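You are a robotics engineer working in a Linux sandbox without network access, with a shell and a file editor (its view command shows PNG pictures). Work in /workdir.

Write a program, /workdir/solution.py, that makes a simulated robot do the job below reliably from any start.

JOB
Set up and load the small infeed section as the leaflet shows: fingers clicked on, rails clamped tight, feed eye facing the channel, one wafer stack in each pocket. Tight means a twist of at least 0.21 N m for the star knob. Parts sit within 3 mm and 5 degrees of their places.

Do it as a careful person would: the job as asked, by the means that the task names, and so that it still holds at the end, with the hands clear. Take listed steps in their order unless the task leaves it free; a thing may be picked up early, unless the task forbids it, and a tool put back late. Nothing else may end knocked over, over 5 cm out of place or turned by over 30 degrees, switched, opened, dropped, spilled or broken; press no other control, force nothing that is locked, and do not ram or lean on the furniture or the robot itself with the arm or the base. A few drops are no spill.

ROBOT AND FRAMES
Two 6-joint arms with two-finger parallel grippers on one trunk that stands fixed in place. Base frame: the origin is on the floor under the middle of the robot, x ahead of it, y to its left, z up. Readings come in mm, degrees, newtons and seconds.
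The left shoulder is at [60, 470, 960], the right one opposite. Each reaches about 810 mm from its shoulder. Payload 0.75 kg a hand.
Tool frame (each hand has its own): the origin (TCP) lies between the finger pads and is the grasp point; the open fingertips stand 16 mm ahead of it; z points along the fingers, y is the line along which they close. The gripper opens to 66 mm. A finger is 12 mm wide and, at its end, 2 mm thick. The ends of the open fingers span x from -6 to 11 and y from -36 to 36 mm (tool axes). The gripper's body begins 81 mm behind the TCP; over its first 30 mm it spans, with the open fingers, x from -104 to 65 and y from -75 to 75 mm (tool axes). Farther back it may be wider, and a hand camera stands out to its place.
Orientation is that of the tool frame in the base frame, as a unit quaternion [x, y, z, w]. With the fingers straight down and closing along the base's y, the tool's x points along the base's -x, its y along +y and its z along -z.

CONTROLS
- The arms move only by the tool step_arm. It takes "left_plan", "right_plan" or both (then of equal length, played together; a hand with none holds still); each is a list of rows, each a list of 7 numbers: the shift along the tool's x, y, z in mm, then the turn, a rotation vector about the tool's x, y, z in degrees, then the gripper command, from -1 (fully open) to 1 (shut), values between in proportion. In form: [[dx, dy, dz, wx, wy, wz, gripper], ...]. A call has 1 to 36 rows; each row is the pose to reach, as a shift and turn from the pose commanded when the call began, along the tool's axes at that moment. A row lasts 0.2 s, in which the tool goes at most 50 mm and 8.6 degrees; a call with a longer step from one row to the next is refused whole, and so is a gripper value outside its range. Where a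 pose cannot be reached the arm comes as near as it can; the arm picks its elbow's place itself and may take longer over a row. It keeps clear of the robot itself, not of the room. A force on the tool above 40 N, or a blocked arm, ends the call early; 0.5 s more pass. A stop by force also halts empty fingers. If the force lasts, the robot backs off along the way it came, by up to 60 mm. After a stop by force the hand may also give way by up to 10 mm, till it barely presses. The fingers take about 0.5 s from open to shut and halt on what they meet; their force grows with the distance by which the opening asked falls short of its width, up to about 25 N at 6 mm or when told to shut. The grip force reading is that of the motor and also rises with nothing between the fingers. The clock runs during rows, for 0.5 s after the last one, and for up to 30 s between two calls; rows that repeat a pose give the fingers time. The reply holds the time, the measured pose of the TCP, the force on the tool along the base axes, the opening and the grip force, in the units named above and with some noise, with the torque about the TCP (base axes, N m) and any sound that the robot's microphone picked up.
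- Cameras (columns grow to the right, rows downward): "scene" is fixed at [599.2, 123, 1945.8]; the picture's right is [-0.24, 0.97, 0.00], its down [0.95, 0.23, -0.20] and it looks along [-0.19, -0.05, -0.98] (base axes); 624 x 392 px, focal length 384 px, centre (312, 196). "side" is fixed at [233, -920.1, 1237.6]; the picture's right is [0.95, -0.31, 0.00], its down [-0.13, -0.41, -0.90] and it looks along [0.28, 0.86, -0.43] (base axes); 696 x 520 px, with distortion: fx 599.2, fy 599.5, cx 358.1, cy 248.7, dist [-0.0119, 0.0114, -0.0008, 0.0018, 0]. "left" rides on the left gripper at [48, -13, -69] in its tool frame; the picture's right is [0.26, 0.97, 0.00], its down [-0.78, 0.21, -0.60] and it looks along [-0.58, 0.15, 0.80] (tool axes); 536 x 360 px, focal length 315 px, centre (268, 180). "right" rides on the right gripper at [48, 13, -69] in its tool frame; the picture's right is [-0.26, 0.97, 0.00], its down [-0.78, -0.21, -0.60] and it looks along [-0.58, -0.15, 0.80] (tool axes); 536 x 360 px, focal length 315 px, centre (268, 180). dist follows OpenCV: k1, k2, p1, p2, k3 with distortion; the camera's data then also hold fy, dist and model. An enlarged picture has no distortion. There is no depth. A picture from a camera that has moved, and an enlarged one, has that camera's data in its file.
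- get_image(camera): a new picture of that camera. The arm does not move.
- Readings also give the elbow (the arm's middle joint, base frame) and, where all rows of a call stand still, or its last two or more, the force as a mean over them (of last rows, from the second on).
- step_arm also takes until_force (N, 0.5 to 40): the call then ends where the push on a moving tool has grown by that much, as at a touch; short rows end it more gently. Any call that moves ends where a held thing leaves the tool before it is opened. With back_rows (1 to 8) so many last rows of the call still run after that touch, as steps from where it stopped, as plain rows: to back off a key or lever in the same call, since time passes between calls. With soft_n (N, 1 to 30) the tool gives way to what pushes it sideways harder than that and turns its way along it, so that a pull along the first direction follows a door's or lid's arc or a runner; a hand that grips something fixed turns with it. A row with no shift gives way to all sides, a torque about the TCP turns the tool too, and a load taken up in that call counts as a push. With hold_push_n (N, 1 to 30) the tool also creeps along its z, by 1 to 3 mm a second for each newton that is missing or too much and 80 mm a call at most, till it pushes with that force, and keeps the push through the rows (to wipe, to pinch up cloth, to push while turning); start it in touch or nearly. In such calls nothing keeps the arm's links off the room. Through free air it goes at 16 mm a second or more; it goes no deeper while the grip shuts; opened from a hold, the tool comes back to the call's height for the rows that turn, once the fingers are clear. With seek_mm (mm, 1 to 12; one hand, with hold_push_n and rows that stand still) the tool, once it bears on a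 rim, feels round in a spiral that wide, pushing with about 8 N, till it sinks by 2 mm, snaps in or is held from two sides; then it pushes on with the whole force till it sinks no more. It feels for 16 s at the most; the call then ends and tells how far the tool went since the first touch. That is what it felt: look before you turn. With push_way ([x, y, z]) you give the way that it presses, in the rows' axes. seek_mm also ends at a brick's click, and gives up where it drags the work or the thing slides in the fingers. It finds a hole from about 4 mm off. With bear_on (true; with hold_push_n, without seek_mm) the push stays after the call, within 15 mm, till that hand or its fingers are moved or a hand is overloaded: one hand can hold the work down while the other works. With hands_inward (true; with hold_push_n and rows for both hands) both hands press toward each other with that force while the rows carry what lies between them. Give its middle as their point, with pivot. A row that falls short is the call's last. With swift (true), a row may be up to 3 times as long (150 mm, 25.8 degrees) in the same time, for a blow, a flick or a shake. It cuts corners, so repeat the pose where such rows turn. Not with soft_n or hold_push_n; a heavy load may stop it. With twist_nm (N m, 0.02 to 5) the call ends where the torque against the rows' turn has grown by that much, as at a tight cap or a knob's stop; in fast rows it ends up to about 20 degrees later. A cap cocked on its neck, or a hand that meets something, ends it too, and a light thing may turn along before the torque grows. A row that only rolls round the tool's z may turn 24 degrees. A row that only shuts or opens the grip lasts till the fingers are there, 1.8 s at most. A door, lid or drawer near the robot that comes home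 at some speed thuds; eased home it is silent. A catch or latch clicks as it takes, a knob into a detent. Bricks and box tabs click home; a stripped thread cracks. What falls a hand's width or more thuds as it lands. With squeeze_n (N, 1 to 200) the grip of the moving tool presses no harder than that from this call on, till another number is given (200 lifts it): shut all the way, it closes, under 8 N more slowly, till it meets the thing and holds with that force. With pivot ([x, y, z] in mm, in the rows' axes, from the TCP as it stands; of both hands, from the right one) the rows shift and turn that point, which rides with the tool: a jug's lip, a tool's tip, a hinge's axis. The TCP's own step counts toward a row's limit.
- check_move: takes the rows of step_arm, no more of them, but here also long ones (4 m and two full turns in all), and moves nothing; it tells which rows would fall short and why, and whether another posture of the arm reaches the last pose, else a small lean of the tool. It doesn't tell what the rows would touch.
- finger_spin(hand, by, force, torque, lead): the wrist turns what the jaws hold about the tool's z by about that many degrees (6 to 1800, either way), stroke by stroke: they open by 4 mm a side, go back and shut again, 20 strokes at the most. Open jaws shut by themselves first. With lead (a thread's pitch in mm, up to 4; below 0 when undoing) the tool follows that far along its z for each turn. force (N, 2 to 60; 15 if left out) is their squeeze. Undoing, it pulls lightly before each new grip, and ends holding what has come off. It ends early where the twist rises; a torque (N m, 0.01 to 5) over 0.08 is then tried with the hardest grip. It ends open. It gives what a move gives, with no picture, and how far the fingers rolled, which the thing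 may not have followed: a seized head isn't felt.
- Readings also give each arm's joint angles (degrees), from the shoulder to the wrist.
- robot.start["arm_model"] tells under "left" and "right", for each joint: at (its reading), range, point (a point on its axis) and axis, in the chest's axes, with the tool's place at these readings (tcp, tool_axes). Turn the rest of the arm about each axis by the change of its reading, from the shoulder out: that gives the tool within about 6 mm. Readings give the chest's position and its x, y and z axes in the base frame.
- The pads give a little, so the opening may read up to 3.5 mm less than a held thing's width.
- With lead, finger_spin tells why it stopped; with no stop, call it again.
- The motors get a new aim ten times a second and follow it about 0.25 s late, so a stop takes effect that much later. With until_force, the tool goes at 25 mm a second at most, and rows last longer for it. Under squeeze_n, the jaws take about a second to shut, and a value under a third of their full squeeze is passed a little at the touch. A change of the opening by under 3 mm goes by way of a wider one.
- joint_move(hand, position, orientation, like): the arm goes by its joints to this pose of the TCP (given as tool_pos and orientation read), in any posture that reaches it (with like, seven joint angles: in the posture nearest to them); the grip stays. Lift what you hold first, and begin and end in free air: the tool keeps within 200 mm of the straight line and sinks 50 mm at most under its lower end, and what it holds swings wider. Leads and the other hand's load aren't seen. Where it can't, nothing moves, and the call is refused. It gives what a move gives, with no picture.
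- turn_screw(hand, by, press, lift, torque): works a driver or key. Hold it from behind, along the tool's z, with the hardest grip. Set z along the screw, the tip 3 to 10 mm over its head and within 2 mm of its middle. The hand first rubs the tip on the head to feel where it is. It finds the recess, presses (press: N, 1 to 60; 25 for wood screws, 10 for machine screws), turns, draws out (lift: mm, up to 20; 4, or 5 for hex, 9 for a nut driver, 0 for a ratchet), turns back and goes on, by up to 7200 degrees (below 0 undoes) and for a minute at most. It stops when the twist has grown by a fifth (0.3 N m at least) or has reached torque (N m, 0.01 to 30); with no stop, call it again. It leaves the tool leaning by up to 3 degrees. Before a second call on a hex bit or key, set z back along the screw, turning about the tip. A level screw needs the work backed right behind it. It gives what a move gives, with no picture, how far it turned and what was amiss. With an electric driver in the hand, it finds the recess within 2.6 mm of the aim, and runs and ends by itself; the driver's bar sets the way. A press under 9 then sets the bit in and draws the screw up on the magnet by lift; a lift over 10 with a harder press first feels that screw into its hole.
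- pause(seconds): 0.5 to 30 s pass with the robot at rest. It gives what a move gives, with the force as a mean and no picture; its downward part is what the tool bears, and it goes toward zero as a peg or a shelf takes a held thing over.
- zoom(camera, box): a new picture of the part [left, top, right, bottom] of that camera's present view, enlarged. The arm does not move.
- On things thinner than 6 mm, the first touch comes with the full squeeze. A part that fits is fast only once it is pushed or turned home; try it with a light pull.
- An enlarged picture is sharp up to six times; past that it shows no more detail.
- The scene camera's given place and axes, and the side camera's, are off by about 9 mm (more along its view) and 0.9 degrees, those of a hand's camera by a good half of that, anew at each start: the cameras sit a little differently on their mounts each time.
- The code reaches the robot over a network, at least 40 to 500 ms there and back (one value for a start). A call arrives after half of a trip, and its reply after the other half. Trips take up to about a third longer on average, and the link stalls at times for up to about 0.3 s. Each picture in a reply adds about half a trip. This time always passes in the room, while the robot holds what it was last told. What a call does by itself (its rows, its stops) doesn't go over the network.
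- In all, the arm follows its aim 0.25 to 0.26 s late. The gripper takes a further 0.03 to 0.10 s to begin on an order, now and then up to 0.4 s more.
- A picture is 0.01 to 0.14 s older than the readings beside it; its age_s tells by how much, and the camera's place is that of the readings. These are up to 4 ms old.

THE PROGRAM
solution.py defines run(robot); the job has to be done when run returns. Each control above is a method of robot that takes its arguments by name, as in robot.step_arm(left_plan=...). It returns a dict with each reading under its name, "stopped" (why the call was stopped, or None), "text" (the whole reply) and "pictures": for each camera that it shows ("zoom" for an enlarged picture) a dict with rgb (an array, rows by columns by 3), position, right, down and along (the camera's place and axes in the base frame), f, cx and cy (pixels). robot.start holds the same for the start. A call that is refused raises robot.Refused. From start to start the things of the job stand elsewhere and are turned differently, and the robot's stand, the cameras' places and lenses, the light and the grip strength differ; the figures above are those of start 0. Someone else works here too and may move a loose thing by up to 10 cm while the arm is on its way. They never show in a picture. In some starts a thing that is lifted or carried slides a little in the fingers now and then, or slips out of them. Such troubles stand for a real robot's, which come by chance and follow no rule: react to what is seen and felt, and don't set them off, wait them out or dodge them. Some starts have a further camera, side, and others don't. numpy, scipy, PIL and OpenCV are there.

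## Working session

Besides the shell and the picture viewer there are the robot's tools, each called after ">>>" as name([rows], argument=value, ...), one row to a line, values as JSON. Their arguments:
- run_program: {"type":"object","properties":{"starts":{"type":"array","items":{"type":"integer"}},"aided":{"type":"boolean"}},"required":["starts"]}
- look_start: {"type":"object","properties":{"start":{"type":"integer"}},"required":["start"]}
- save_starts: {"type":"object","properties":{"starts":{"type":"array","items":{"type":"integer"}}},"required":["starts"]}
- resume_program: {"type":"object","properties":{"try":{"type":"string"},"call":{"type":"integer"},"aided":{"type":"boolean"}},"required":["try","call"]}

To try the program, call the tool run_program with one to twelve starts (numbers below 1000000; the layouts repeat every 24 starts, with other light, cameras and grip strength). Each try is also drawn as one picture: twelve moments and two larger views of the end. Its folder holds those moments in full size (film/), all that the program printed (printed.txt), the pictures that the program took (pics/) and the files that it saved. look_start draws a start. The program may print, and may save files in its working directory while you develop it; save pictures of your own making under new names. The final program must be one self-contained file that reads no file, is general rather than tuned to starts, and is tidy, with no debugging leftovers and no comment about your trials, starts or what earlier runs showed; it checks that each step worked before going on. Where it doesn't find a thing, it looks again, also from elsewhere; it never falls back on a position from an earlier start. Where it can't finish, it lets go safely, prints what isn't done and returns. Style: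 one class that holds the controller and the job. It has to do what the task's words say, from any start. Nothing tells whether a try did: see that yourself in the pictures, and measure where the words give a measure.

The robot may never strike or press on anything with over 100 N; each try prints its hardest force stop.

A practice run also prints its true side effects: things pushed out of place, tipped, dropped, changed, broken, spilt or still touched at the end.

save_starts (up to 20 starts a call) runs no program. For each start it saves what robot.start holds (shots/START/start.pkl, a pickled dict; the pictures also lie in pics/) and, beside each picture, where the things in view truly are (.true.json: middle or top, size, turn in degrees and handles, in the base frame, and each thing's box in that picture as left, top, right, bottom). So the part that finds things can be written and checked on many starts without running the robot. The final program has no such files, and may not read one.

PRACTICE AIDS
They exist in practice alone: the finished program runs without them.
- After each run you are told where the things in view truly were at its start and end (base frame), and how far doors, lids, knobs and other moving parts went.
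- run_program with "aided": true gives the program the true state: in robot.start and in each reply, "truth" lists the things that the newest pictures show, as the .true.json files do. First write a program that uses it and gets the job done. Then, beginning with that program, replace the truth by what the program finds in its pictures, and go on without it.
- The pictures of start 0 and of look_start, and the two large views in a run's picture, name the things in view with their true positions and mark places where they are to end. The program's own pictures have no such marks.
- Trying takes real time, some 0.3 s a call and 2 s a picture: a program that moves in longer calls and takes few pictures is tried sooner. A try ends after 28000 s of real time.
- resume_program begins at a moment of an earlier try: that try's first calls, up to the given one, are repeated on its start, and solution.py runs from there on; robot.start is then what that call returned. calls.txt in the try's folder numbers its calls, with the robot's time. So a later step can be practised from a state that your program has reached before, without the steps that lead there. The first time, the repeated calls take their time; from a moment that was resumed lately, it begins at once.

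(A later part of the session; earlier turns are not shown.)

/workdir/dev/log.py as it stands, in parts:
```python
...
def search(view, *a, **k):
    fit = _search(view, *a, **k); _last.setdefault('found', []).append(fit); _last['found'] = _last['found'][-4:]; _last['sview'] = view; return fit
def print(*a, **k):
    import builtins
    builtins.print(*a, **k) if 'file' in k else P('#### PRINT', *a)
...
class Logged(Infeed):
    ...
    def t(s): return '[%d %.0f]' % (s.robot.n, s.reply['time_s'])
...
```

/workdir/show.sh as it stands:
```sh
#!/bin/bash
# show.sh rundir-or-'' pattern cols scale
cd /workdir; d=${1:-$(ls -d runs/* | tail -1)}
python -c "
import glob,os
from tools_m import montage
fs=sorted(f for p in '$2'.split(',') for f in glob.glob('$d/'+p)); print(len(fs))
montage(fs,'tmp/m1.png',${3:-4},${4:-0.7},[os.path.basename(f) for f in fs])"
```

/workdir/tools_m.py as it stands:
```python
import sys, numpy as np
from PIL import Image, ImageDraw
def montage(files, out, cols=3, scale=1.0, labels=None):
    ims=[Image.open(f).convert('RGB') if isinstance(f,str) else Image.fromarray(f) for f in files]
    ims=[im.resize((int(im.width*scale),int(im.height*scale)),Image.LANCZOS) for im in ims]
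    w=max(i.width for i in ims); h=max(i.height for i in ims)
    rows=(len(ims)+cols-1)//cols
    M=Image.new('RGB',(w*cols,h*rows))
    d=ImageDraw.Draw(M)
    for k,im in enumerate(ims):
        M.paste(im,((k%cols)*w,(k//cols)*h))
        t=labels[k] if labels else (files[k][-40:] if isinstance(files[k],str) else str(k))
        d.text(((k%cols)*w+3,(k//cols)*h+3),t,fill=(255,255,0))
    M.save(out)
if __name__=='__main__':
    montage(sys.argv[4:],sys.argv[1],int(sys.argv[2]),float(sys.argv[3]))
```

```bash
cd /workdir && grep -n '#### PRINT' runs/028_start3/out.txt | head -5; n=$(grep -n '#### PRINT' runs/028_start3/out.txt | head -1 | cut -d: -f1); sed -n "$((n-12)),$((n+3))p" runs/028_start3/out.txt | cut -c1-230; echo ...; n=$(grep -n '#### PRINT' runs/028_start3/out.txt | sed -n 2p | cut -d: -f1); sed -n "$((n-4)),$((n+24))p" runs/028_start3/out.txt | grep -v CHECKP | cut -c1-200; grep -n 'locate.*finger True' runs/028_start3/out.txt | head -9 | cut -c1-200
```

```text
123:#### PRINT Trying again: a finger is not true in its place
167:#### PRINT Trying again: the right hand's grip has to be planned anew
173:#### PRINT Trying again: a finger was hard to see
178:#### PRINT Trying again: a grip on a finger failed
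184:#### PRINT Trying again: a grip on a finger failed
   held v060 8.7 0.82 [ 0.1 -0.1 -0.2 -0.1 -0.1 -0.2] 0.87 [ 0.4 -0.2 -0.6 -0.3 -0.6 -0.3] TRUE d [-3.3 -6.5  1. ] -0.2 t0
   bed v061 True 0.89 233 local [ 0.03  0.15 -0.41] learnt [-0.    0.04 -0.06]
   rub 0.7 (array([ 2.1, -0.1, 16. ]), 4.6) -> (array([ 2.7, -0.9, 17.9]), 2.2)
   rub 1.6 (array([ 2.7, -0.9, 17.9]), 2.2) -> (array([ 0.9, -0.9, 16.2]), 0.5)
  lower [250 604] False (array([ 1.8, -0.5, 22.6]), -3.1) -> (array([ 0.9, -0.9, 16.2]), 0.5)
   held v062 8.7 0.85 [ 0.2 -0.1 -0.1 -0.1 -0.2  0. ] 0.88 [-0.9  0.1  0.1  0.2  1.4  0.4] TRUE d [-3.4 -5.9  1.3] -0.3 t0
   bed v063 True 0.87 234 local [-0.02 -0.1  -0.09] learnt [-0.   -0.02 -0.01]
  lower [259 618] True (array([ 0.5, -0.2, 18.6]), -3.7) -> (array([0.3, 0.4, 4.7]), -2.0)
   ! [261 620] ['heard: snap']
  click [261 620] True 2 (array([0.5, 0. , 1.1]), 11.4)
   withdraw [263 625] [8.7] [(24.0, 23.8)]
   locate v064 l finger True merit 0.81 sup 0.81 n 319 [552.  180.4 796.7] yaw -90.4 tilt 1.3 moved [0.7 0.  1.3] TRUE d [-3.  -5.6  1.7] -0.4 t0  OFF [0.1 0.4 1.3] yaw -180.0 tilt 1.3
#### PRINT Trying again: a finger is not true in its place
CHECKPOINT ['3 x finger not in place', '2 x rail not in place', '4 x knob not in place', '1 x eye not in place', '6 x stack not in place'] 265 627.3
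 ROUTE [265 627] finger [552. 180. 797.] left tilt 6 head -0 w 10.0 [ 0.  0. 12.] -> 4 [552. 180. 795.] tilt 5 head -0 [0.11 0.29]
   locate v065 l finger True merit 0.84 sup 0.84 n 267 [552.  180.1 796.6] yaw -90.3 tilt 1.3 moved [-0.  -0.3 -0.1] TRUE d [-3.  -5.9  1.6] -0.3 t0  
...
 ROUTE [340 810] finger [ 630. -190.  764.] right tilt 12 head 176 w 15.0 [ 1.  0. 23.] -> None [361.  24. 765.] tilt 12 head 165 [52.12  1.3 ]
   locate v078 r finger True merit 0.52 sup 0.52 n 303 [ 635.2 -187.2  764.4] yaw 89.5 tilt 0.1 moved [ 5.2  3.1 -0.1]   
  take [342 820] [(44.7, 0.1, array([ 16.6,  19.6, -38.9,  17.9,   0.2, -84.5]))]
#### PRINT Trying again: the right hand's grip has to be planned anew
 ROUTE [342 820] finger [ 635. -187.  764.] right tilt 20 head -1 w 10.0 [-0. -1. 23.] -> None [361.  24. 765.] tilt 20 head 75 [8.53 1.03]
   locate v079 r finger False merit 0.08 sup 0.50 n 109 [ 635.2 -187.2  764.4] yaw -90.5 tilt 0.1 moved [0. 0. 0.]   
   locate v080 r finger True merit 0.69 sup 0.69 n 193 [ 628.5 -180.   764.6] yaw 179.9 tilt 0.2 moved [-6.7  7.3  0.2]   
  take [348 835] [(65.8, 0.0, array([-31.4, -17.6, -81.5, -12.6,  27.1,   6. ]))]
#### PRINT Trying again: a finger was hard to see
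 ROUTE [348 835] finger [ 628. -180.  765.] right tilt 24 head 180 w 15.0 [ 1.  0. 23.] -> None [361.  24. 765.] tilt 24 head 165 [63.88  1.26]
   locate v081 r finger True merit 0.60 sup 0.62 n 133 [ 627.8 -191.1  764.6] yaw 179.6 tilt 0.2 moved [ -0.7 -11.1  -0. ]   
  take [359 864] [(0.0, 25.8, array([ 2.1, -1.3, -2. ,  0.5,  0.4, -0. ]))]
#### PRINT Trying again: a grip on a finger failed
   withdraw [361 868] [0.0] [(29.0, 29.0)]
 ROUTE [361 868] finger [ 628. -191.  765.] right tilt 20 head 180 w 15.0 [ 1.  0. 23.] -> None [361.  24. 765.] tilt 20 head 165 [58.63  1.26]
   locate v082 r finger True merit 0.57 sup 0.57 n 203 [ 628.4 -192.5  764.5] yaw -179.9 tilt 0.2 moved [ 0.6 -1.4 -0. ]   
  take [370 885] [(0.0, 25.6, array([ 1.3, -1.6, -1.7,  0. ,  0.4, -0. ]))]
#### PRINT Trying again: a grip on a finger failed
   withdraw [372 889] [0.0] [(29.0, 29.0)]
 ROUTE [372 889] finger [ 628. -192.  765.] right tilt 12 head -180 w 15.0 [ 1.  0. 23.] -> None [361.  24. 765.] tilt 12 head 165 [50.75  1.29]
   locate v083 r finger True merit 0.52 sup 0.52 n 303 [ 634.8 -187.4  764.4] yaw -90.6 tilt 0.1 moved [ 6.3  5.1 -0.1]   
  take [374 893] [(44.9, 0.1, array([  9.3, -20.5, -44.7, -18.5,   0.4,  87.4]))]
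#### PRINT Trying again: the right hand's grip has to be planned anew
18:   locate v018 r finger True merit 0.93 sup 0.95 n 365 [396.  329.4 764.7] yaw 76.7 tilt 0.1 moved [0.7 0.4 0.2] TRUE d [-2.  -3.6  0.7] 0.7 t0  
19:   locate v019 r finger True merit 0.89 sup 0.93 n 384 [466.5 381.2 765.2] yaw 167.1 tilt 0.0 moved [ 3.2 12.2  0.7] TRUE d [-2.5 -4.8  1.2] -0.9 t0  
20:   locate v020 r finger True merit 0.90 sup 0.90 n 357 [489.2 464.3 764.9] yaw 127.8 tilt 0.1 moved [3.8 7.3 0.4] TRUE d [-1.8 -4.7  0.9] 1.8 t0  
21:   locate v021 r finger True merit 0.88 sup 0.88 n 333 [492.7 343.4 764.4] yaw 29.0 tilt 0.1 moved [-0.7 -1.6 -0.1] TRUE d [-2.3 -3.6  0.4] -0.0 t0  
26:   locate v026 l finger True merit 0.94 sup 0.94 n 252 [396.8 402.2 764.5] yaw 170.9 tilt 0.2 moved [-0.6  1.2 -0. ] TRUE d [-0.2 -4.8  0.5] -0.1 t0  
27:   locate v027 l finger True merit 0.78 sup 0.78 n 355 [634.8 293.8 764.4] yaw 11.6 tilt 0.0 moved [-0.5  0.8 -0.1] TRUE d [-0.2 -6.2  0.4] -0.4 t0  
36:   locate v036 r finger True merit 0.66 sup 0.67 n 155 [ 630.  -190.4  764.5] yaw 175.6 tilt 0.1 moved [-1.4  0.6 -0. ]   
41:   locate v037 l finger True merit 0.92 sup 0.92 n 366 [397.2 402.3 764.6] yaw -9.2 tilt 0.2 moved [0.4 0.2 0.1] TRUE d [ 0.2 -4.7  0.6] -0.2 t0  
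49:   locate v040 l finger True merit 0.78 sup 0.78 n 324 [551.   24.6 795.6] yaw 89.2 tilt 0.9 moved [-0.3  0.1  0.4] TRUE d [-4.  -5.4  0.6] -0.8 t0  OFF [0.1 0.3 0.4] yaw -0.4 tilt 0.9
```

```bash
cd /workdir && ./show.sh runs/028_start3 'v036*,v078*,v080*,v060*,v061*,v064*' 3 0.9; grep -n 'scan' runs/028_start3/out.txt | cut -c1-150; sed -n 106,111p runs/028_start3/out.txt | cut -c1-200
```

```text
6
9:  scan v001 [56 151] right [ 333. -224. 1064.] missing [7, 2, 4, 1, 0] cpu 5.7
22:  scan v009 [70 164] right [ 336.   43. 1037.] missing [3, 1, 3, 0, 0] cpu 7.8
28:  scan v022 [78 186] left [ 301.  424. 1057.] missing [1, 1, 0, 0, 0] cpu 3.8
30:  scan v028 [81 199] left [ 365.   95. 1063.] missing [1, 0, 0, 0, 0] cpu 0.9
31:  scan v030 [83 205] left [ 637.  392. 1057.] missing [1, 0, 0, 0, 0] cpu 0.1
34:  scan v031 [88 212] left [ 485.  482. 1054.] missing [1, 0, 0, 0, 0] cpu 1.7
35:  scan v034 [91 223] right [ 315. -403. 1064.] missing [1, 0, 0, 0, 0] cpu 0.3
37:  scan v035 [94 230] right [ 622. -188. 1059.] missing [0, 0, 0, 0, 0] cpu 0.7
   held v058 8.7 0.80 [ 0.  -0.1 -0.3 -0.1  0.1 -0.1] 0.84 [-0.8  0.  -0.3 -0.   1.4  0.2] TRUE d [-3.4 -6.4  0.5] -0.2 t0
   bed v059 True 0.88 222 local [ 0.05 -0.03 -0.19] learnt [ 0.01 -0.02 -0.03]
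   rub 0.7 (array([ 1.6, -1.1, 15.9]), 0.6) -> (array([ 2.6, -1.8, 17.2]), 0.6)
   rub 1.6 (array([ 2.6, -1.8, 17.2]), 0.6) -> (array([ 2.1,  0.9, 16.3]), -2.1)
  lower [240 585] False (array([-0.6,  0.3, 16.9]), -1.7) -> (array([ 2.1,  0.9, 16.3]), -2.1)
   held v060 8.7 0.82 [ 0.1 -0.1 -0.2 -0.1 -0.1 -0.2] 0.87 [ 0.4 -0.2 -0.6 -0.3 -0.6 -0.3] TRUE d [-3.3 -6.5  1. ] -0.2 t0
```

View /workdir/tmp/m1.png

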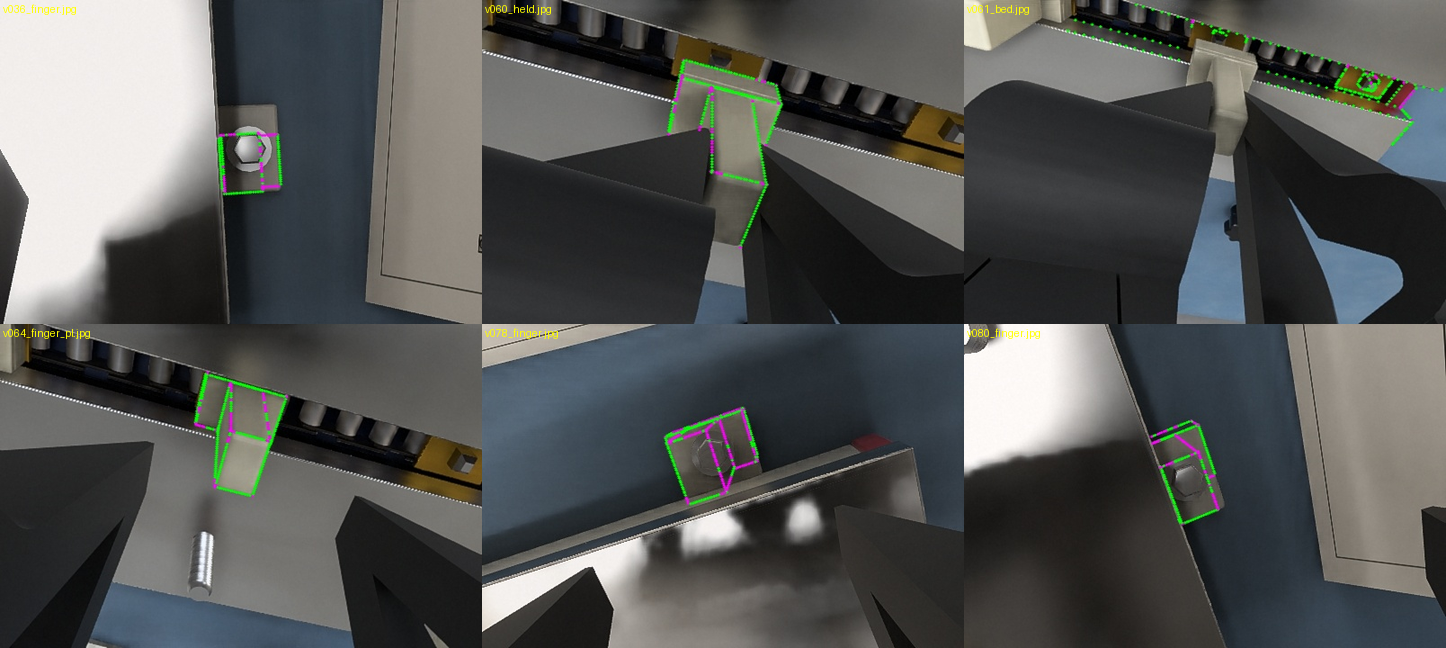

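```bash
cd /workdir && sed -n 32,33p runs/028_start3/out.txt | cut -c1-200; for s in 0 2 3 6 9 10 12 17; do echo -n "$s: "; awk '/^bed /{exit} /locate/ && $5=="True" && $7<0.8 {printf "%s %s %s%s; ", $2,$4,$7, ($0~/TRUE/?"":"?")}' runs/028_start$s/out.txt; echo -n " | NO: ";  awk '/^bed /{exit} /locate/ && $5=="False" {printf "%s %s %s%s; ", $2,$4,$7, ($0~/TRUE/?"!":"")}' runs/028_start$s/out.txt; echo; done; ./show.sh runs/028_start3 'v031*,v032*,v033*' 3 0.9
```

```text
   locate v032 l finger False merit 0.26 sup 0.53 n 362 [261.4 317.  764.5] yaw 45.0 tilt 0.0 moved [0. 0. 0.]   
   locate v033 l finger False merit 0.25 sup 0.50 n 368 [263.4 189.  764.5] yaw 45.0 tilt 0.0 moved [0. 0. 0.]   
0: v009 stack 0.75; v024 rail 0.71;  | NO: v003 stack 0.54; v004 stack 0.17!; v010 finger 0.18; v011 finger 0.38; v019 finger 0.36; 
2: v005 stack 0.77; v017 eye 0.71?; v022 finger 0.71;  | NO: v012 finger 0.15; 
3: v002 stack 0.78; v005 stack 0.78; v027 finger 0.78; v036 finger 0.66?;  | NO: v004 stack 0.28; v010 rail 0.40; v014 finger 0.39; v015 finger 0.15; v016 finger 0.30; v017 finger 0.53; v032 finger 0.26; v033 finger 0.25; 
6: v015 finger 0.78;  | NO: v008 stack 0.52; v013 finger 0.46; 
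9: v004 stack 0.73?; v017 eye 0.71?; v020 knob 0.74;  | NO: v014 finger 0.06!; v025 finger 0.37; v027 finger 0.22; v029 finger 0.09; v032 finger 0.47; v033 finger 0.44; v034 finger 0.31; 
10: v011 eye 0.79?; v021 finger 0.77;  | NO: 
12: v012 eye 0.69?; v015 knob 0.76?; v017 finger 0.79;  | NO: v003 stack 0.04; v008 finger 0.34; v009 finger 0.36; v025 finger 0.25; 
17: v025 eye 0.69?;  | NO: v003 stack 0.17!; v013 finger 0.17; 
3
```

View /workdir/tmp/m1.png

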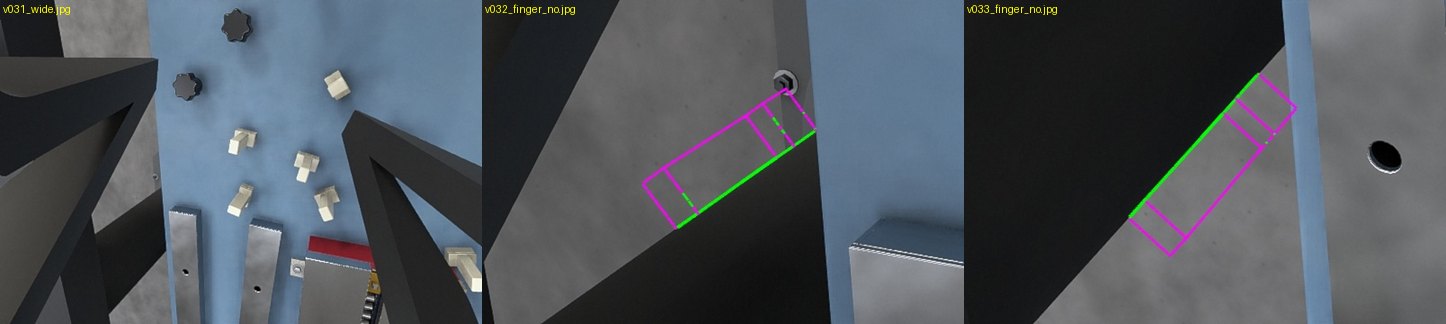

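```bash
cd /workdir && cat > dev/o.py <<'E'
import re,sys,glob
# summary of placed-part checks: OFF and TRUE d
for f in sorted(glob.glob('/workdir/runs/%s_start*/out.txt'%sys.argv[1])):
    print(f.split('/')[3], end=': ')
    for l in open(f):
        if 'locate' in l and ' OFF ' in l and sys.argv[2] in l:
            m=re.search(r'(v\d+) (\w) .*merit (\S+).*OFF \[(.*?)\] yaw (\S+) tilt (\S+)',l); t=re.search(r'TRUE d \[(.*?)\] \S+ t(\d+)',l); z=re.search(r'n \d+ \[(.*?)\]',l)
            o=m.group(4).split(); tz='' if not t else '%d'%round(float(z.group(1).split()[2])-float(t.group(1).split()[2]))
            print('%s%s[%s,%s,%s t%s|%s]'%(m.group(1)[1:],m.group(2),*o,m.group(6),tz[-1:]),end=' ')
    print()
E
python dev/o.py 028 finger | cut -c1-900
```

```text
028_start0: 035l[0.5,0.8,-0.3 t0.9|5] 044r[0.1,-0.2,-0.4 t0.7|5] 048l[0.1,0.6,0.5 t1.2|5] 053r[0.2,0.6,0.7 t0.8|5] 057l[0.6,0.6,0.7 t1.6|5] 062r[-0.1,0.4,0.4 t0.7|5] 067l[-0.4,0.6,1.1 t0.5|5] 
028_start10: 029l[-0.1,0.7,1.5 t1.4|5] 033l[-0.3,0.6,1.2 t1.0|5] 039l[0.,0.2,1.4 t0.4|5] 043l[0.,0.3,0.9 t0.3|5] 044l[-0.3,0.8,1.6 t1.6|5] 048l[-0.3,0.4,0.7 t0.2|5] 049l[-0.,0.3,2.2 t0.7|5] 053l[0.1,0.2,1.3 t0.4|5] 054l[-0.2,0.8,1.2 t0.9|5] 058l[-0.2,0.7,1.2 t0.7|5] 063r[-0.,0.4,0.9 t0.6|5] 067l[0.1,0.1,0.8 t0.5|5] 072r[-0.4,0.1,0.5 t0.1|5] 085l[0.1,0.1,0.6 t0.7|5] 172l[0.1,-0.1,1.4 t0.3|5] 173r[-0.2,1.,1.4 t0.3|7] 174l[0.5,0.1,0.8 t0.5|5] 175r[0.1,0.4,1.5 t0.7|5] 176l[-0.,0.3,1.3 t0.7|5] 177r[-0.4,0.1,0.3 t0.3|5] 178l[0.2,0.,0.7 t0.6|5] 188l[0.1,0.2,1.2 t0.3|5] 189l[0.5,0.1,-0.7 t0.9|5] 190l[0.,0.6,1.1 t0.4|5] 191r[-0.5,0.1,0.2 t0.2|5] 192l[0.1,-0.1,0.3 t0.4|5] 197r[0.5,0.6,1.2 t1.3|5] 202r[-0.2,-0.,1. t0.2|5] 203l[0.3,0.,0.3 t0.4|5] 204l[-0.1,0.3,1.1 t0.3|5] 205r[-0.2,0.,0.3 t0.3|5] 206l[0.2,-0.2,0. t0.1|5] 208l[0.1,-0.,0.9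 t0.5|5] 209l[0.1,0.3,2.3 t0.8|5] 215l[-0.3,1.3,1.6 t2.3|5] 216
028_start12: 034r[0.2,0.5,1. t1.5|5] 039r[0.,0.5,0.5 t0.6|5] 044r[0.2,1.,1.5 t2.0|5] 048r[0.,0.5,0.7 t0.7|5] 049r[0.2,0.6,1.8 t2.1|5] 050r[0.2,0.3,1.4 t1.0|5] 064r[0.1,0.6,0.3 t0.6|5] 065r[0.2,0.9,1.3 t1.0|5] 069r[-0.,0.2,1. t0.8|5] 070r[0.3,0.6,1. t0.6|5] 080r[0.3,1.5,1.3 t0.8|5] 081r[0.4,0.7,2. t1.8|5] 082r[0.1,0.4,1.2 t1.1|5] 092r[0.2,1.2,1.6 t0.6|5] 093r[0.1,0.2,1.7 t1.2|5] 097r[0.,0.5,0.6 t0.6|5] 103r[0.1,0.7,0.8 t0.3|5] 104r[0.4,0.6,0.6 t0.7|5] 110r[-0.2,0.6,0.7 t0.8|5] 111r[0.2,0.8,0.9 t0.6|5] 112r[-0.1,0.5,1.6 t1.1|5] 116r[0.1,0.4,1. t0.9|5] 117r[0.3,0.8,1.3 t0.7|5] 118r[0.2,1.,1.1 t1.2|5] 124r[0.1,0.5,1. t1.2|5] 125r[0.2,1.3,2. t1.8|5] 126r[0.,0.2,1.7 t1.2|5] 130r[-0.1,0.7,0.8 t0.3|5] 131r[0.2,0.6,1.1 t0.8|5] 141r[0.4,1.4,1.6 t0.8|5] 142r[0.1,0.9,0.9 t0.7|5] 143r[0.,0.3,1.9 t1.0|5] 147r[-0.1,0.1,1.1 t0.9|5] 148r[0.1,1.,2. t1.3|5] 152r[0.1,0.3,1.2 t1.1|5] 153r[0.3,0.7,1. t0.4|5] 
028_start17: 033l[0.4,-0.6,0.6 t1.0|5] 038r[0.2,0.2,0.6 t0.7|5] 042l[0.5,-0.,-0.1 t0.9|5] 049r[0.3,-0.4,-0. t1.8|5] 053l[-0.2,0.3,-0. t0.3|5] 057r[-0.1,0.3,-0.1 t0.7|5] 061l[0.1,0.4,1. t1.1|5] 
028_start2: 034l[0.1,0.2,0.3 t0.2|5] 039r[0.,0.6,0.5 t0.7|5] 043l[-0.1,0.2,0.5 t0.7|5] 048r[0.1,0.2,0.6 t0.5|5] 052l[-0.4,0.4,0.7 t0.9|5] 057r[0.1,0.3,0.3 t0.9|5] 063l[0.,0.4,0.7 t0.3|5] 
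028_start3: 040l[0.1,0.3,0.4 t0.9|5] 045r[-0.4,0.6,0.1 t0.8|5] 049l[-0.2,0.7,0.9 t1.2|5] 054r[0.,0.4,0.1 t0.5|5] 064l[0.1,0.4,1.3 t1.3|5] 068l[0.1,0.5,0.4 t0.4|5] 069l[0.1,0.7,-0. t1.6|5] 070r[0.1,0.7,0.5 t1.0|5] 071l[-0.2,0.8,1.1 t1.5|5] 072r[0.,0.4,0.3 t0.4|5] 077r[-0.3,-0.4,0.3 t1.5|5] 
028_start6: 038l[0.5,-0.,1. t0.6|5] 045r[-0.6,0.4,0.3 t1.3|5] 049l[0.1,-0.3,0.9 t0.5|5] 060r[0.1,0.9,1.2 t0.3|5] 064l[-0.4,0.6,0.8 t0.8|5] 069r[-0.,0.1,0.7 t0.7|5] 073l[-0.2,0.6,1.2 t0.4|5] 
028_start9: 042l[-0.2,0.6,0.2 t0.7|5] 047r[0.2,0.8,-0.1 t1.1|5] 051l[0.3,0.5,1. t0.3|5] 056r[-0.1,0.6,0.4 t1.0|5] 060l[0.4,0.1,0.5 t0.3|5] 065r[-0.,0.5,0.7 t0.8|5] 070l[0.5,-0.2,0.7 t0.5|5] 078r[0.4,1.4,0.1 t1.5|5] 079r[0.5,1.1,0.6 t0.8|5] 080l[0.2,1.,1.4 t0.6|5] 081r[0.3,0.2,1. t1.4|5] 082l[0.7,0.5,0.6 t0.2|5] 083r[0.2,-0.2,1. t0.8|5] 084l[0.3,-0.,0.7 t0.4|5] 088l[0.2,0.3,0.9 t0.6|5] 089r[0.5,1.7,0.3 t1.7|5] 090r[0.1,1.,0.9 t0.9|5] 091r[0.5,0.3,0.8 t1.5|5] 092l[0.4,0.5,1. t0.2|5] 093r[0.,-0.2,0.6 t0.7|5] 094l[0.6,0.2,0.6 t0.7|5] 
```

```bash
cd /workdir && python dev/o.py 028 rail | cut -c1-700; n=$(grep -n '#### PRINT' runs/028_start9/out.txt | head -1 | cut -d: -f1); sed -n "$((n-16)),$((n))p" runs/028_start9/out.txt | sed 's/array//g' | cut -c1-200; echo ...;  n=$(grep -n '#### PRINT' runs/028_start9/out.txt | sed -n 6p | cut -d: -f1); sed -n "$((n-13)),$((n))p" runs/028_start9/out.txt | sed 's/array//g'| cut -c1-200
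```

```text
028_start0: 
028_start10: 092l[0.5,0.5,-0.4 t0.0|5] 093r[-0.1,1.4,0.3 t0.2|5] 100l[-0.2,-0.8,0.2 t0.1|5] 101r[-0.6,0.1,0.3 t0.0|5] 
028_start12: 200l[-0.,0.,0. t0.0|5] 201r[0.,0.6,0.1 t0.0|5] 208l[-1.,0.6,0.2 t0.0|5] 209r[2.1,0.1,0.4 t0.0|5] 
028_start17: 068l[0.9,-0.3,-0.1 t0.0|5] 069r[-0.4,-0.,0. t0.0|5] 076l[-1.4,0.8,-0. t0.0|5] 077r[-0.,0.5,0.1 t0.1|5] 
028_start2: 070l[-0.2,-0.,0.1 t0.1|5] 071r[-2.,1.3,0.9 t0.1|5] 078l[-2.5,-0.6,0.2 t0.0|5] 079r[-1.4,0.1,0.2 t0.0|5] 
028_start3: 
028_start6: 080l[-2.3,-0.1,-0.1 t0.0|5] 081r[-0.7,0.,-0. t0.0|5] 088l[-2.7,-0.3,0.1 t0.0|5] 095l[-2.5,-0.5,0.1 t0.0|5] 096r[-1.5,-0.5,0.1 t0.0|5] 
028_start9: 077l[-2.5,1.5,0.6 t0.1|5] 101l[-2.8,0.7,0.6 t0.1|5] 108l[-2.9,0.2,0.4 t0.1|5] 115l[-2.8,-0.2,0.5 t0.1|5] 122l[-3.7,-0.1,0.4 t0.1|5] 129l[1.,-0.3,-0.5 t0.1|5] 130r[-0.,-0.3,-0.1 t0.1|5] 
   ! [315 768] ['heard: snap']
  click [315 768] True 1 (([0.1, 0.3, 0.5]), 5.6)
   withdraw [317 772] [8.8] [(24.0, 23.8)]
   locate v070 l finger True merit 0.85 sup 0.85 n 314 [556.4 223.  795. ] yaw -89.9 tilt 0.5 moved [0.2 0.5 0.7] TRUE d [1.4 9.  0. ] 0.1 t0  OFF [ 0.5 -0.2  0.7] yaw 179.8 tilt 0.5
CHECKPOINT ['2 x rail not in place', '4 x knob not in place', '1 x eye not in place', '6 x stack not in place'] 319 775.0
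   locate v071 l rail True merit 0.97 sup 0.97 n 102 [ 412.7 -109.2  749.9] yaw 91.0 tilt 0.1 moved [-1.3 -3.3  1.1] TRUE d [2.7 3.8 0.9] -0.0 t0  
   locate v072 r rail True merit 1.00 sup 1.00 n 81 [ 414.9 -105.9  749.3] yaw 90.9 tilt 0.1 moved [ 2.2  3.3 -0.5] TRUE d [4.9 7.1 0.3] -0.1 t0  
  take [334 813] [(39.8, 32.7, ([-5.3, -1.4, -0.6, -0.1,  0. ,  0. ])), (39.8, 33.0, ([-0.3, -0.9,  1.2,  0.3,  0. ,  0.2]))]
   held v073 39.8 0.67 [ 1.   0.   1.5  0.2 -0.  -0.1] 0.80 [ 4.2  0.1  0.1 -0.  -0.1 -0. ] TRUE d [ 2.   8.1 -0.7] 0.2 t0
   bed v074 True 0.85 86 local [-0.09  0.13 -0.47] learnt [-0.12  0.12 -0.13]
   held v075 39.8 0.99 [-0.9 -0.   0.  -0.5  0.2 -0.2] 1.00 [-0.9 -0.   0.  -0.7  0.4 -0.2] TRUE d [ 2.8  8.5 -0.3] 0.4 t0
   bed v076 True 0.93 68 local [ 0.11  0.32 -0.5 ] learnt [ 0.02  0.1  -0.11]
  lower [348 843] True (([-0.6, -0.2, 32.9]), -5.5) (([-0.1, -0.1, 33.5]), -2.8) -> (([-0.8,  0.3, -0.2]), -3.4) (([-0.5,  0.7,  1. ]), -3.5)
   ! [349 844] ['heard: pop']
   withdraw [350 847] [39.8, 39.8] [(54.0, 53.8), (50.0, 49.9)]
   locate v077 l rail True merit 0.72 sup 0.87 n 91 [602.8 -14.  794.7] yaw 90.2 tilt 0.1 moved [-1.5 -2.5  0.6] TRUE d [ 1.8  5.  -0.3] 0.2 t0  OFF [-2.5  1.5  0.6] yaw -0.1 tilt 0.1
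#### PRINT Trying again: a rail is not true in its place
...
   locate v115 l rail True merit 0.61 sup 0.77 n 88 [604.5 -14.3 794.7] yaw 90.4 tilt 0.2 moved [ 0.2 -2.8  0.5] TRUE d [ 2.5  4.7 -0.3] 0.4 t0  OFF [-2.8 -0.2  0.5] yaw 0.1 tilt 0.1
#### PRINT Trying again: a rail is not true in its place
CHECKPOINT ['2 x rail not in place', '4 x knob not in place', '1 x eye not in place', '6 x stack not in place'] 529 1300.2
   locate v116 l rail True merit 0.74 sup 0.91 n 88 [604.4 -14.9 794.8] yaw 90.4 tilt 0.2 moved [-0.1 -0.6  0. ] TRUE d [ 2.4  4.1 -0.2] 0.4 t0  
   locate v117 r rail True merit 0.54 sup 0.69 n 96 [604.5 -14.5 794.6] yaw 90.7 tilt 0.2 moved [ 0.1  0.4 -0.1] TRUE d [ 2.5  4.5 -0.4] 0.7 t0  
  take [544 1346] [(39.8, 33.2, ([-0.5,  1.3,  0.5,  0.1, -0.2,  0.5])), (39.8, 33.0, ([-0.5,  0.5, -0.1,  0.1, -0. ,  0.1]))]
   held v118 39.8 0.69 [ 1.5  0.   2.   0.2  0.1 -0.2] 0.79 [ 4.6  0.1  0.7 -0.2  0.   0. ] TRUE d [ 2.9  8.5 -1.2] 0.3 t0
   bed v119 True 0.76 85 local [ 0.13 -0.16  0.39] learnt [ 0.02 -0.03  0.06]
   held v120 39.8 0.84 [-1.1  0.   0.7 -1.  -0.4  0.3] 0.89 [-2.3  0.   1.5 -0.6 -0.4  0.1] TRUE d [ 2.2  5.8 -0.2] 0.5 t0
   bed v121 True 0.91 79 local [ 0.02  0.09 -0.13] learnt [ 0.    0.01 -0.  ]
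  lower [558 1370] True (([ 0.3,  1.3, 32.7]), -4.7) (([-0.1, -1.3, 31.8]), -3.3) -> (([ 0.6,  0.5, -0.3]), -0.6) (([-0.2, -1.7,  1.1]), -2.1)
   withdraw [560 1374] [39.8, 40.0] [(54.0, 53.8), (54.0, 53.8)]
   locate v122 l rail True merit 0.57 sup 0.74 n 87 [604.4 -15.1 794.7] yaw 90.1 tilt 0.2 moved [ 0.2 -3.7  0.4] TRUE d [ 2.4  3.9 -0.3] 0.1 t0  OFF [-3.7 -0.1  0.4] yaw -0.2 tilt 0.1
#### PRINT Trying again: a rail is not true in its place
```

```bash
cd /workdir; ./show.sh runs/028_start9 'v071*,v073*,v077*,v118*,v122*,v075*' 3 0.9; grep -n 'heard: pop' -B3 runs/028_start9/out.txt | sed 's/array//g' | cut -c1-190 | tail -9
```

```text
6
153-   held v075 39.8 0.99 [-0.9 -0.   0.  -0.5  0.2 -0.2] 1.00 [-0.9 -0.   0.  -0.7  0.4 -0.2] TRUE d [ 2.8  8.5 -0.3] 0.4 t0
154-   bed v076 True 0.93 68 local [ 0.11  0.32 -0.5 ] learnt [ 0.02  0.1  -0.11]
155-  lower [348 843] True (([-0.6, -0.2, 32.9]), -5.5) (([-0.1, -0.1, 33.5]), -2.8) -> (([-0.8,  0.3, -0.2]), -3.4) (([-0.5,  0.7,  1. ]), -3.5)
156:   ! [349 844] ['heard: pop']
--
183- ROUTE [386 957] finger [556.  66. 796.] left tilt 31 head 1 w 10.0 [ 0.  0. 12.] -> 2 [557.  66. 795.] tilt 30 head 0 [0.68 0.69]
184-   locate v085 l finger True merit 0.86 sup 0.86 n 260 [556.3  66.4 796.1] yaw -89.3 tilt 0.6 moved [-0.1 -0.   0.1] TRUE d [1.3 8.4 1.1] 1.7 t0  
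185-  take [392 970] [(8.8, 32.9, ([ 0.3,  0.4,  0.2, -0. ,  0. ,  0.1]))]
186:   ! [393 974] ['heard: pop']
```

View /workdir/tmp/m1.png

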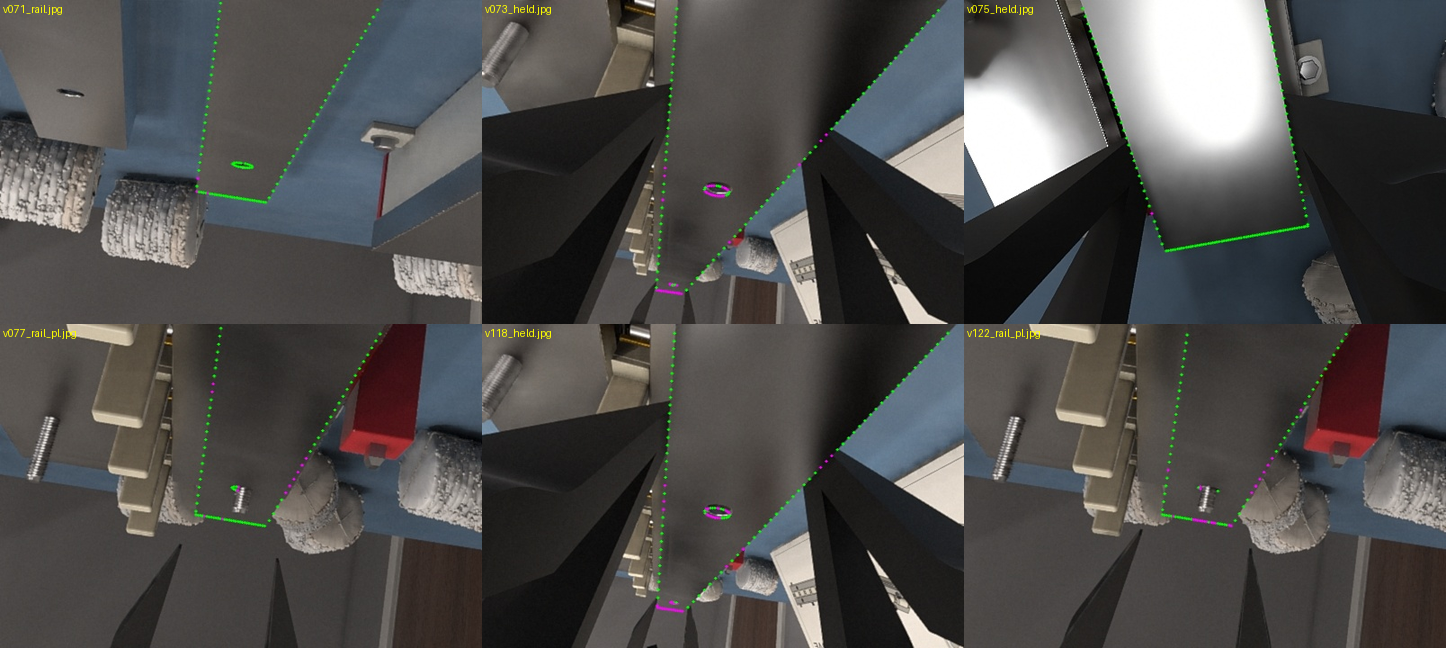

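```bash
cd /workdir && n=$(grep -n 'v172' runs/028_start10/out.txt | head -1 | cut -d: -f1); sed -n "$((n-22)),$((n+22))p" runs/028_start10/out.txt | grep -v 'CHECKP\| bed v' | sed 's/array//g' | cut -c1-185
```

```text
   withdraw [1182 2496] [46.2] [(62.4, 61.9)]
 ROUTE [1182 2496] stack [390.  80. 763.] left tilt 0 head -45 w 52.0 [-0. -0. 21.] -> 1 [550.  41. 807.] tilt 36 head -0 [0.5  8.26]
   locate v164 l stack True merit 0.97 sup 0.97 n 214 [391.2  76.7 763.1] yaw -135.2 tilt 0.0 moved [ 1.4 -3.2  0.3] TRUE d [-5.8 -0.3  0.1] -0.2 t1  
  take [1190 2514] [(50.4, 5.9, ([-0.2, -0.2, -1. , -0.1, -0. ,  0.2]))]
   held v165 50.4 0.89 [-0.3 -0.2  0.5  0.3 -0.2  0.1] 0.87 [-2.3 -0.4  6.1  1.8 -4.1 -1.4] TRUE d [-3.9 -0.8 -1.4] -0.6 t37
  lower [1198 2528] True (([ 0.1,  0.2, 39. ]), -1.2) -> (([ 0.3, -1. , -0.6]), -3.1)
   withdraw [1200 2532] [50.4] [(58.0, 58.4)]
   locate v167 l stack True merit 0.91 sup 0.92 n 210 [553.9  40.5 807.2] yaw -89.5 tilt 36.0 moved [ 4.1 -0.4  0.2] TRUE d [-1.1 -0.5 -0.8] 0.5 t34  OFF [-0.4 -4.1  0.2] yaw -179.4 til
#### PRINT Trying again: a stack is not true in its place
 ROUTE [1202 2534] stack [554.  40. 807.] left tilt 36 head 1 w 52.0 [-0. -0. 21.] -> 1 [550.  41. 807.] tilt 36 head -0 [8.27 8.26]
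   locate v168 l stack True merit 0.91 sup 0.91 n 207 [553.2  40.4 807.5] yaw -89.6 tilt 36.0 moved [-0.8 -0.   0.3] TRUE d [-1.8 -0.6 -0.5] 0.4 t34  
   ! [1207 2546] ['heard: pop']
  take [1212 2555] [(50.0, 4.8, ([ 0.1, -0.2, -0.5,  0.2,  0.1, -0.3]))]
   held v169 50.0 0.91 [1.3 0.1 1.  0.1 0.7 0.1] 0.87 [-0.7 -0.3  7.2  0.2 -1.6 -1.8] TRUE d [-2.  -0.4 -1.5] -0.2 t35
  lower [1223 2572] True (([-0.2, -1.6, 38.3]), -2.7) -> (([ 0.6, -1.1,  1.3]), -1.3)
   withdraw [1226 2577] [50.0] [(58.0, 57.7)]
   locate v171 l stack True merit 0.91 sup 0.91 n 210 [554.2  40.6 806.7] yaw -89.6 tilt 36.0 moved [ 4.3 -0.3 -0.3] TRUE d [-0.8 -1.4 -1.3] 0.4 t30  OFF [-0.3 -4.3 -0.3] yaw -179.5 til
#### PRINT Trying again: a stack is not true in its place
   locate v172 l finger True merit 0.79 sup 0.85 n 65 [549.9  80.  795.3] yaw -89.6 tilt 0.3 moved [ 0.9  0.2 -0.1] TRUE d [-5.1 -0.   0.3] 0.4 t0  OFF [ 0.1 -0.1  1.4] yaw -179.6 tilt 
#### PRINT Trying again: a finger is not true in its place
   withdraw [1232 2589] [44.4] [(66.0, 66.1)]
   locate v173 r finger True merit 0.62 sup 0.81 n 270 [548.8   1.7 795.3] yaw 92.1 tilt 0.4 moved [-0.8 -0.3 -0.1] TRUE d [-6.2 -0.3 -1.7] -1.9 t0  OFF [-0.2  1.   1.4] yaw 2.2 tilt 0.
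#### PRINT Trying again: a finger is not true in its place
   withdraw [1238 2607] [44.8] [(66.0, 65.8)]
   locate v174 l finger True merit 0.82 sup 0.82 n 325 [549.9 158.4 794.6] yaw -89.9 tilt 0.5 moved [ 0.6  0.6 -0.7] TRUE d [-5.1  0.4 -0.4] 0.1 t0  OFF [0.5 0.1 0.8] yaw -179.8 tilt 0.
   withdraw [1243 2623] [45.1] [(66.0, 66.1)]
   locate v175 r finger True merit 0.82 sup 0.82 n 272 [549.3 -76.  795.5] yaw -91.3 tilt 0.7 moved [-0.1 -0.   0.5] TRUE d [-5.7  0.   0.5] -0.3 t0  OFF [0.1 0.4 1.5] yaw 178.8 tilt 0.
#### PRINT Trying again: a finger is not true in its place
   withdraw [1248 2638] [39.5] [(66.0, 65.5)]
   locate v176 l finger True merit 0.86 sup 0.86 n 310 [549.7 235.9 795.1] yaw -89.5 tilt 0.7 moved [-0.2 -0.3  0.3] TRUE d [-5.3 -0.1  0.1] 0.5 t0  OFF [-0.   0.3  1.3] yaw -179.4 tilt
   withdraw [1253 2653] [39.5] [(66.0, 65.5)]
   locate v177 r finger True merit 0.80 sup 0.80 n 318 [ 549.6 -154.5  794.4] yaw -90.5 tilt 0.3 moved [-0.  -0.1 -0.2] TRUE d [-5.4 -0.5 -0.6] -0.5 t0  OFF [-0.4  0.1  0.3] yaw 179.5 t
   withdraw [1258 2668] [39.5] [(66.0, 66.1)]
   locate v178 l finger True merit 0.86 sup 0.86 n 312 [550.1 314.2 794.5] yaw -90.3 tilt 0.5 moved [ 0.1  0.1 -0. ] TRUE d [-4.9  0.2 -0.5] -0.3 t0  OFF [0.2 0.  0.7] yaw 179.7 tilt 0.
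```

```bash
cd /workdir && for s in 0 2 3 6 9 12 17; do echo "== $s"; grep -B1 'heard: .*pop' runs/028_start$s/out.txt | grep -v '^--' | paste - - | grep -v '^  take' | sed 's/array//g' | cut -c1-220 | head -5; done; grep -h '   ! ' runs/028_start*/out.txt | sed 's/^[^]]*\] //' | sed 's/[0-9.]\+/N/g' | cut -c1-170 | sort | uniq -c | sort -rn | head -24
```

```text
== 0
== 2
== 3
== 6
== 9
  lower [348 843] True (([-0.6, -0.2, 32.9]), -5.5) (([-0.1, -0.1, 33.5]), -2.8) -> (([-0.8,  0.3, -0.2]), -3.4) (([-0.5,  0.7,  1. ]), -3.5)	   ! [349 844] ['heard: pop']
== 12
   locate v083 r finger True merit 0.71 sup 0.71 n 269 [ 546.5 -119.4  796. ] yaw -90.6 tilt 1.7 moved [-0.4  0.   0. ] TRUE d [-8.5  0.6  1. ] -0.6 t0  	   ! [381 747] ['heard: pop']
   locate v113 r finger True merit 0.81 sup 0.81 n 311 [ 547.1 -197.8  795.5] yaw -89.9 tilt 1.1 moved [ 0.2  0.2 -0. ] TRUE d [-7.9  0.2  0.5] 0.1 t0  	   ! [519 972] ['heard: pop']
   locate v127 r finger True merit 0.81 sup 0.81 n 309 [ 547.2 -197.9  795.7] yaw -90.0 tilt 1.1 moved [-0.1 -0.   0. ] TRUE d [-7.8  0.1  0.7] -0.0 t0  	   ! [579 1068] ['heard: pop']
== 17
    102 ['heard: snap']
     34 ['heard: pop']
     21 ['stopped in row N (right hand): the torque grew by the amount asked; the commanded pose is now the measured one']
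     18 ['stopped in row N (left hand): the torque grew by the amount asked; the commanded pose is now the measured one']
      8 ['stopped in row N (right hand): the force on the tool passed its limit at N N (the readings are from after the stop); the commanded pose is now the me']
      7 ['heard: pop', 'stopped in row N (right hand): the force on the tool passed its limit at N N (the readings are from after the stop); the commanded pose is now the me']
      3 ['stopped in row N (right hand): the held thing left the tool; the commanded pose is now the measured one']
      3 ['heard: pop', 'stopped in row N (left hand): the force on the tool passed its limit at N N (the readings are from after the stop); the commanded pose is now the mea']
      2 ['left hand out of reach, approached as far as the arm can: row N (row N: joint N at its end (N is at the shoulder); short by N mm and N degrees)']
      1 ['stopped in row N (left hand): the force on the tool passed its limit at N N (the readings are from after the stop); the commanded pose is now the me']
```

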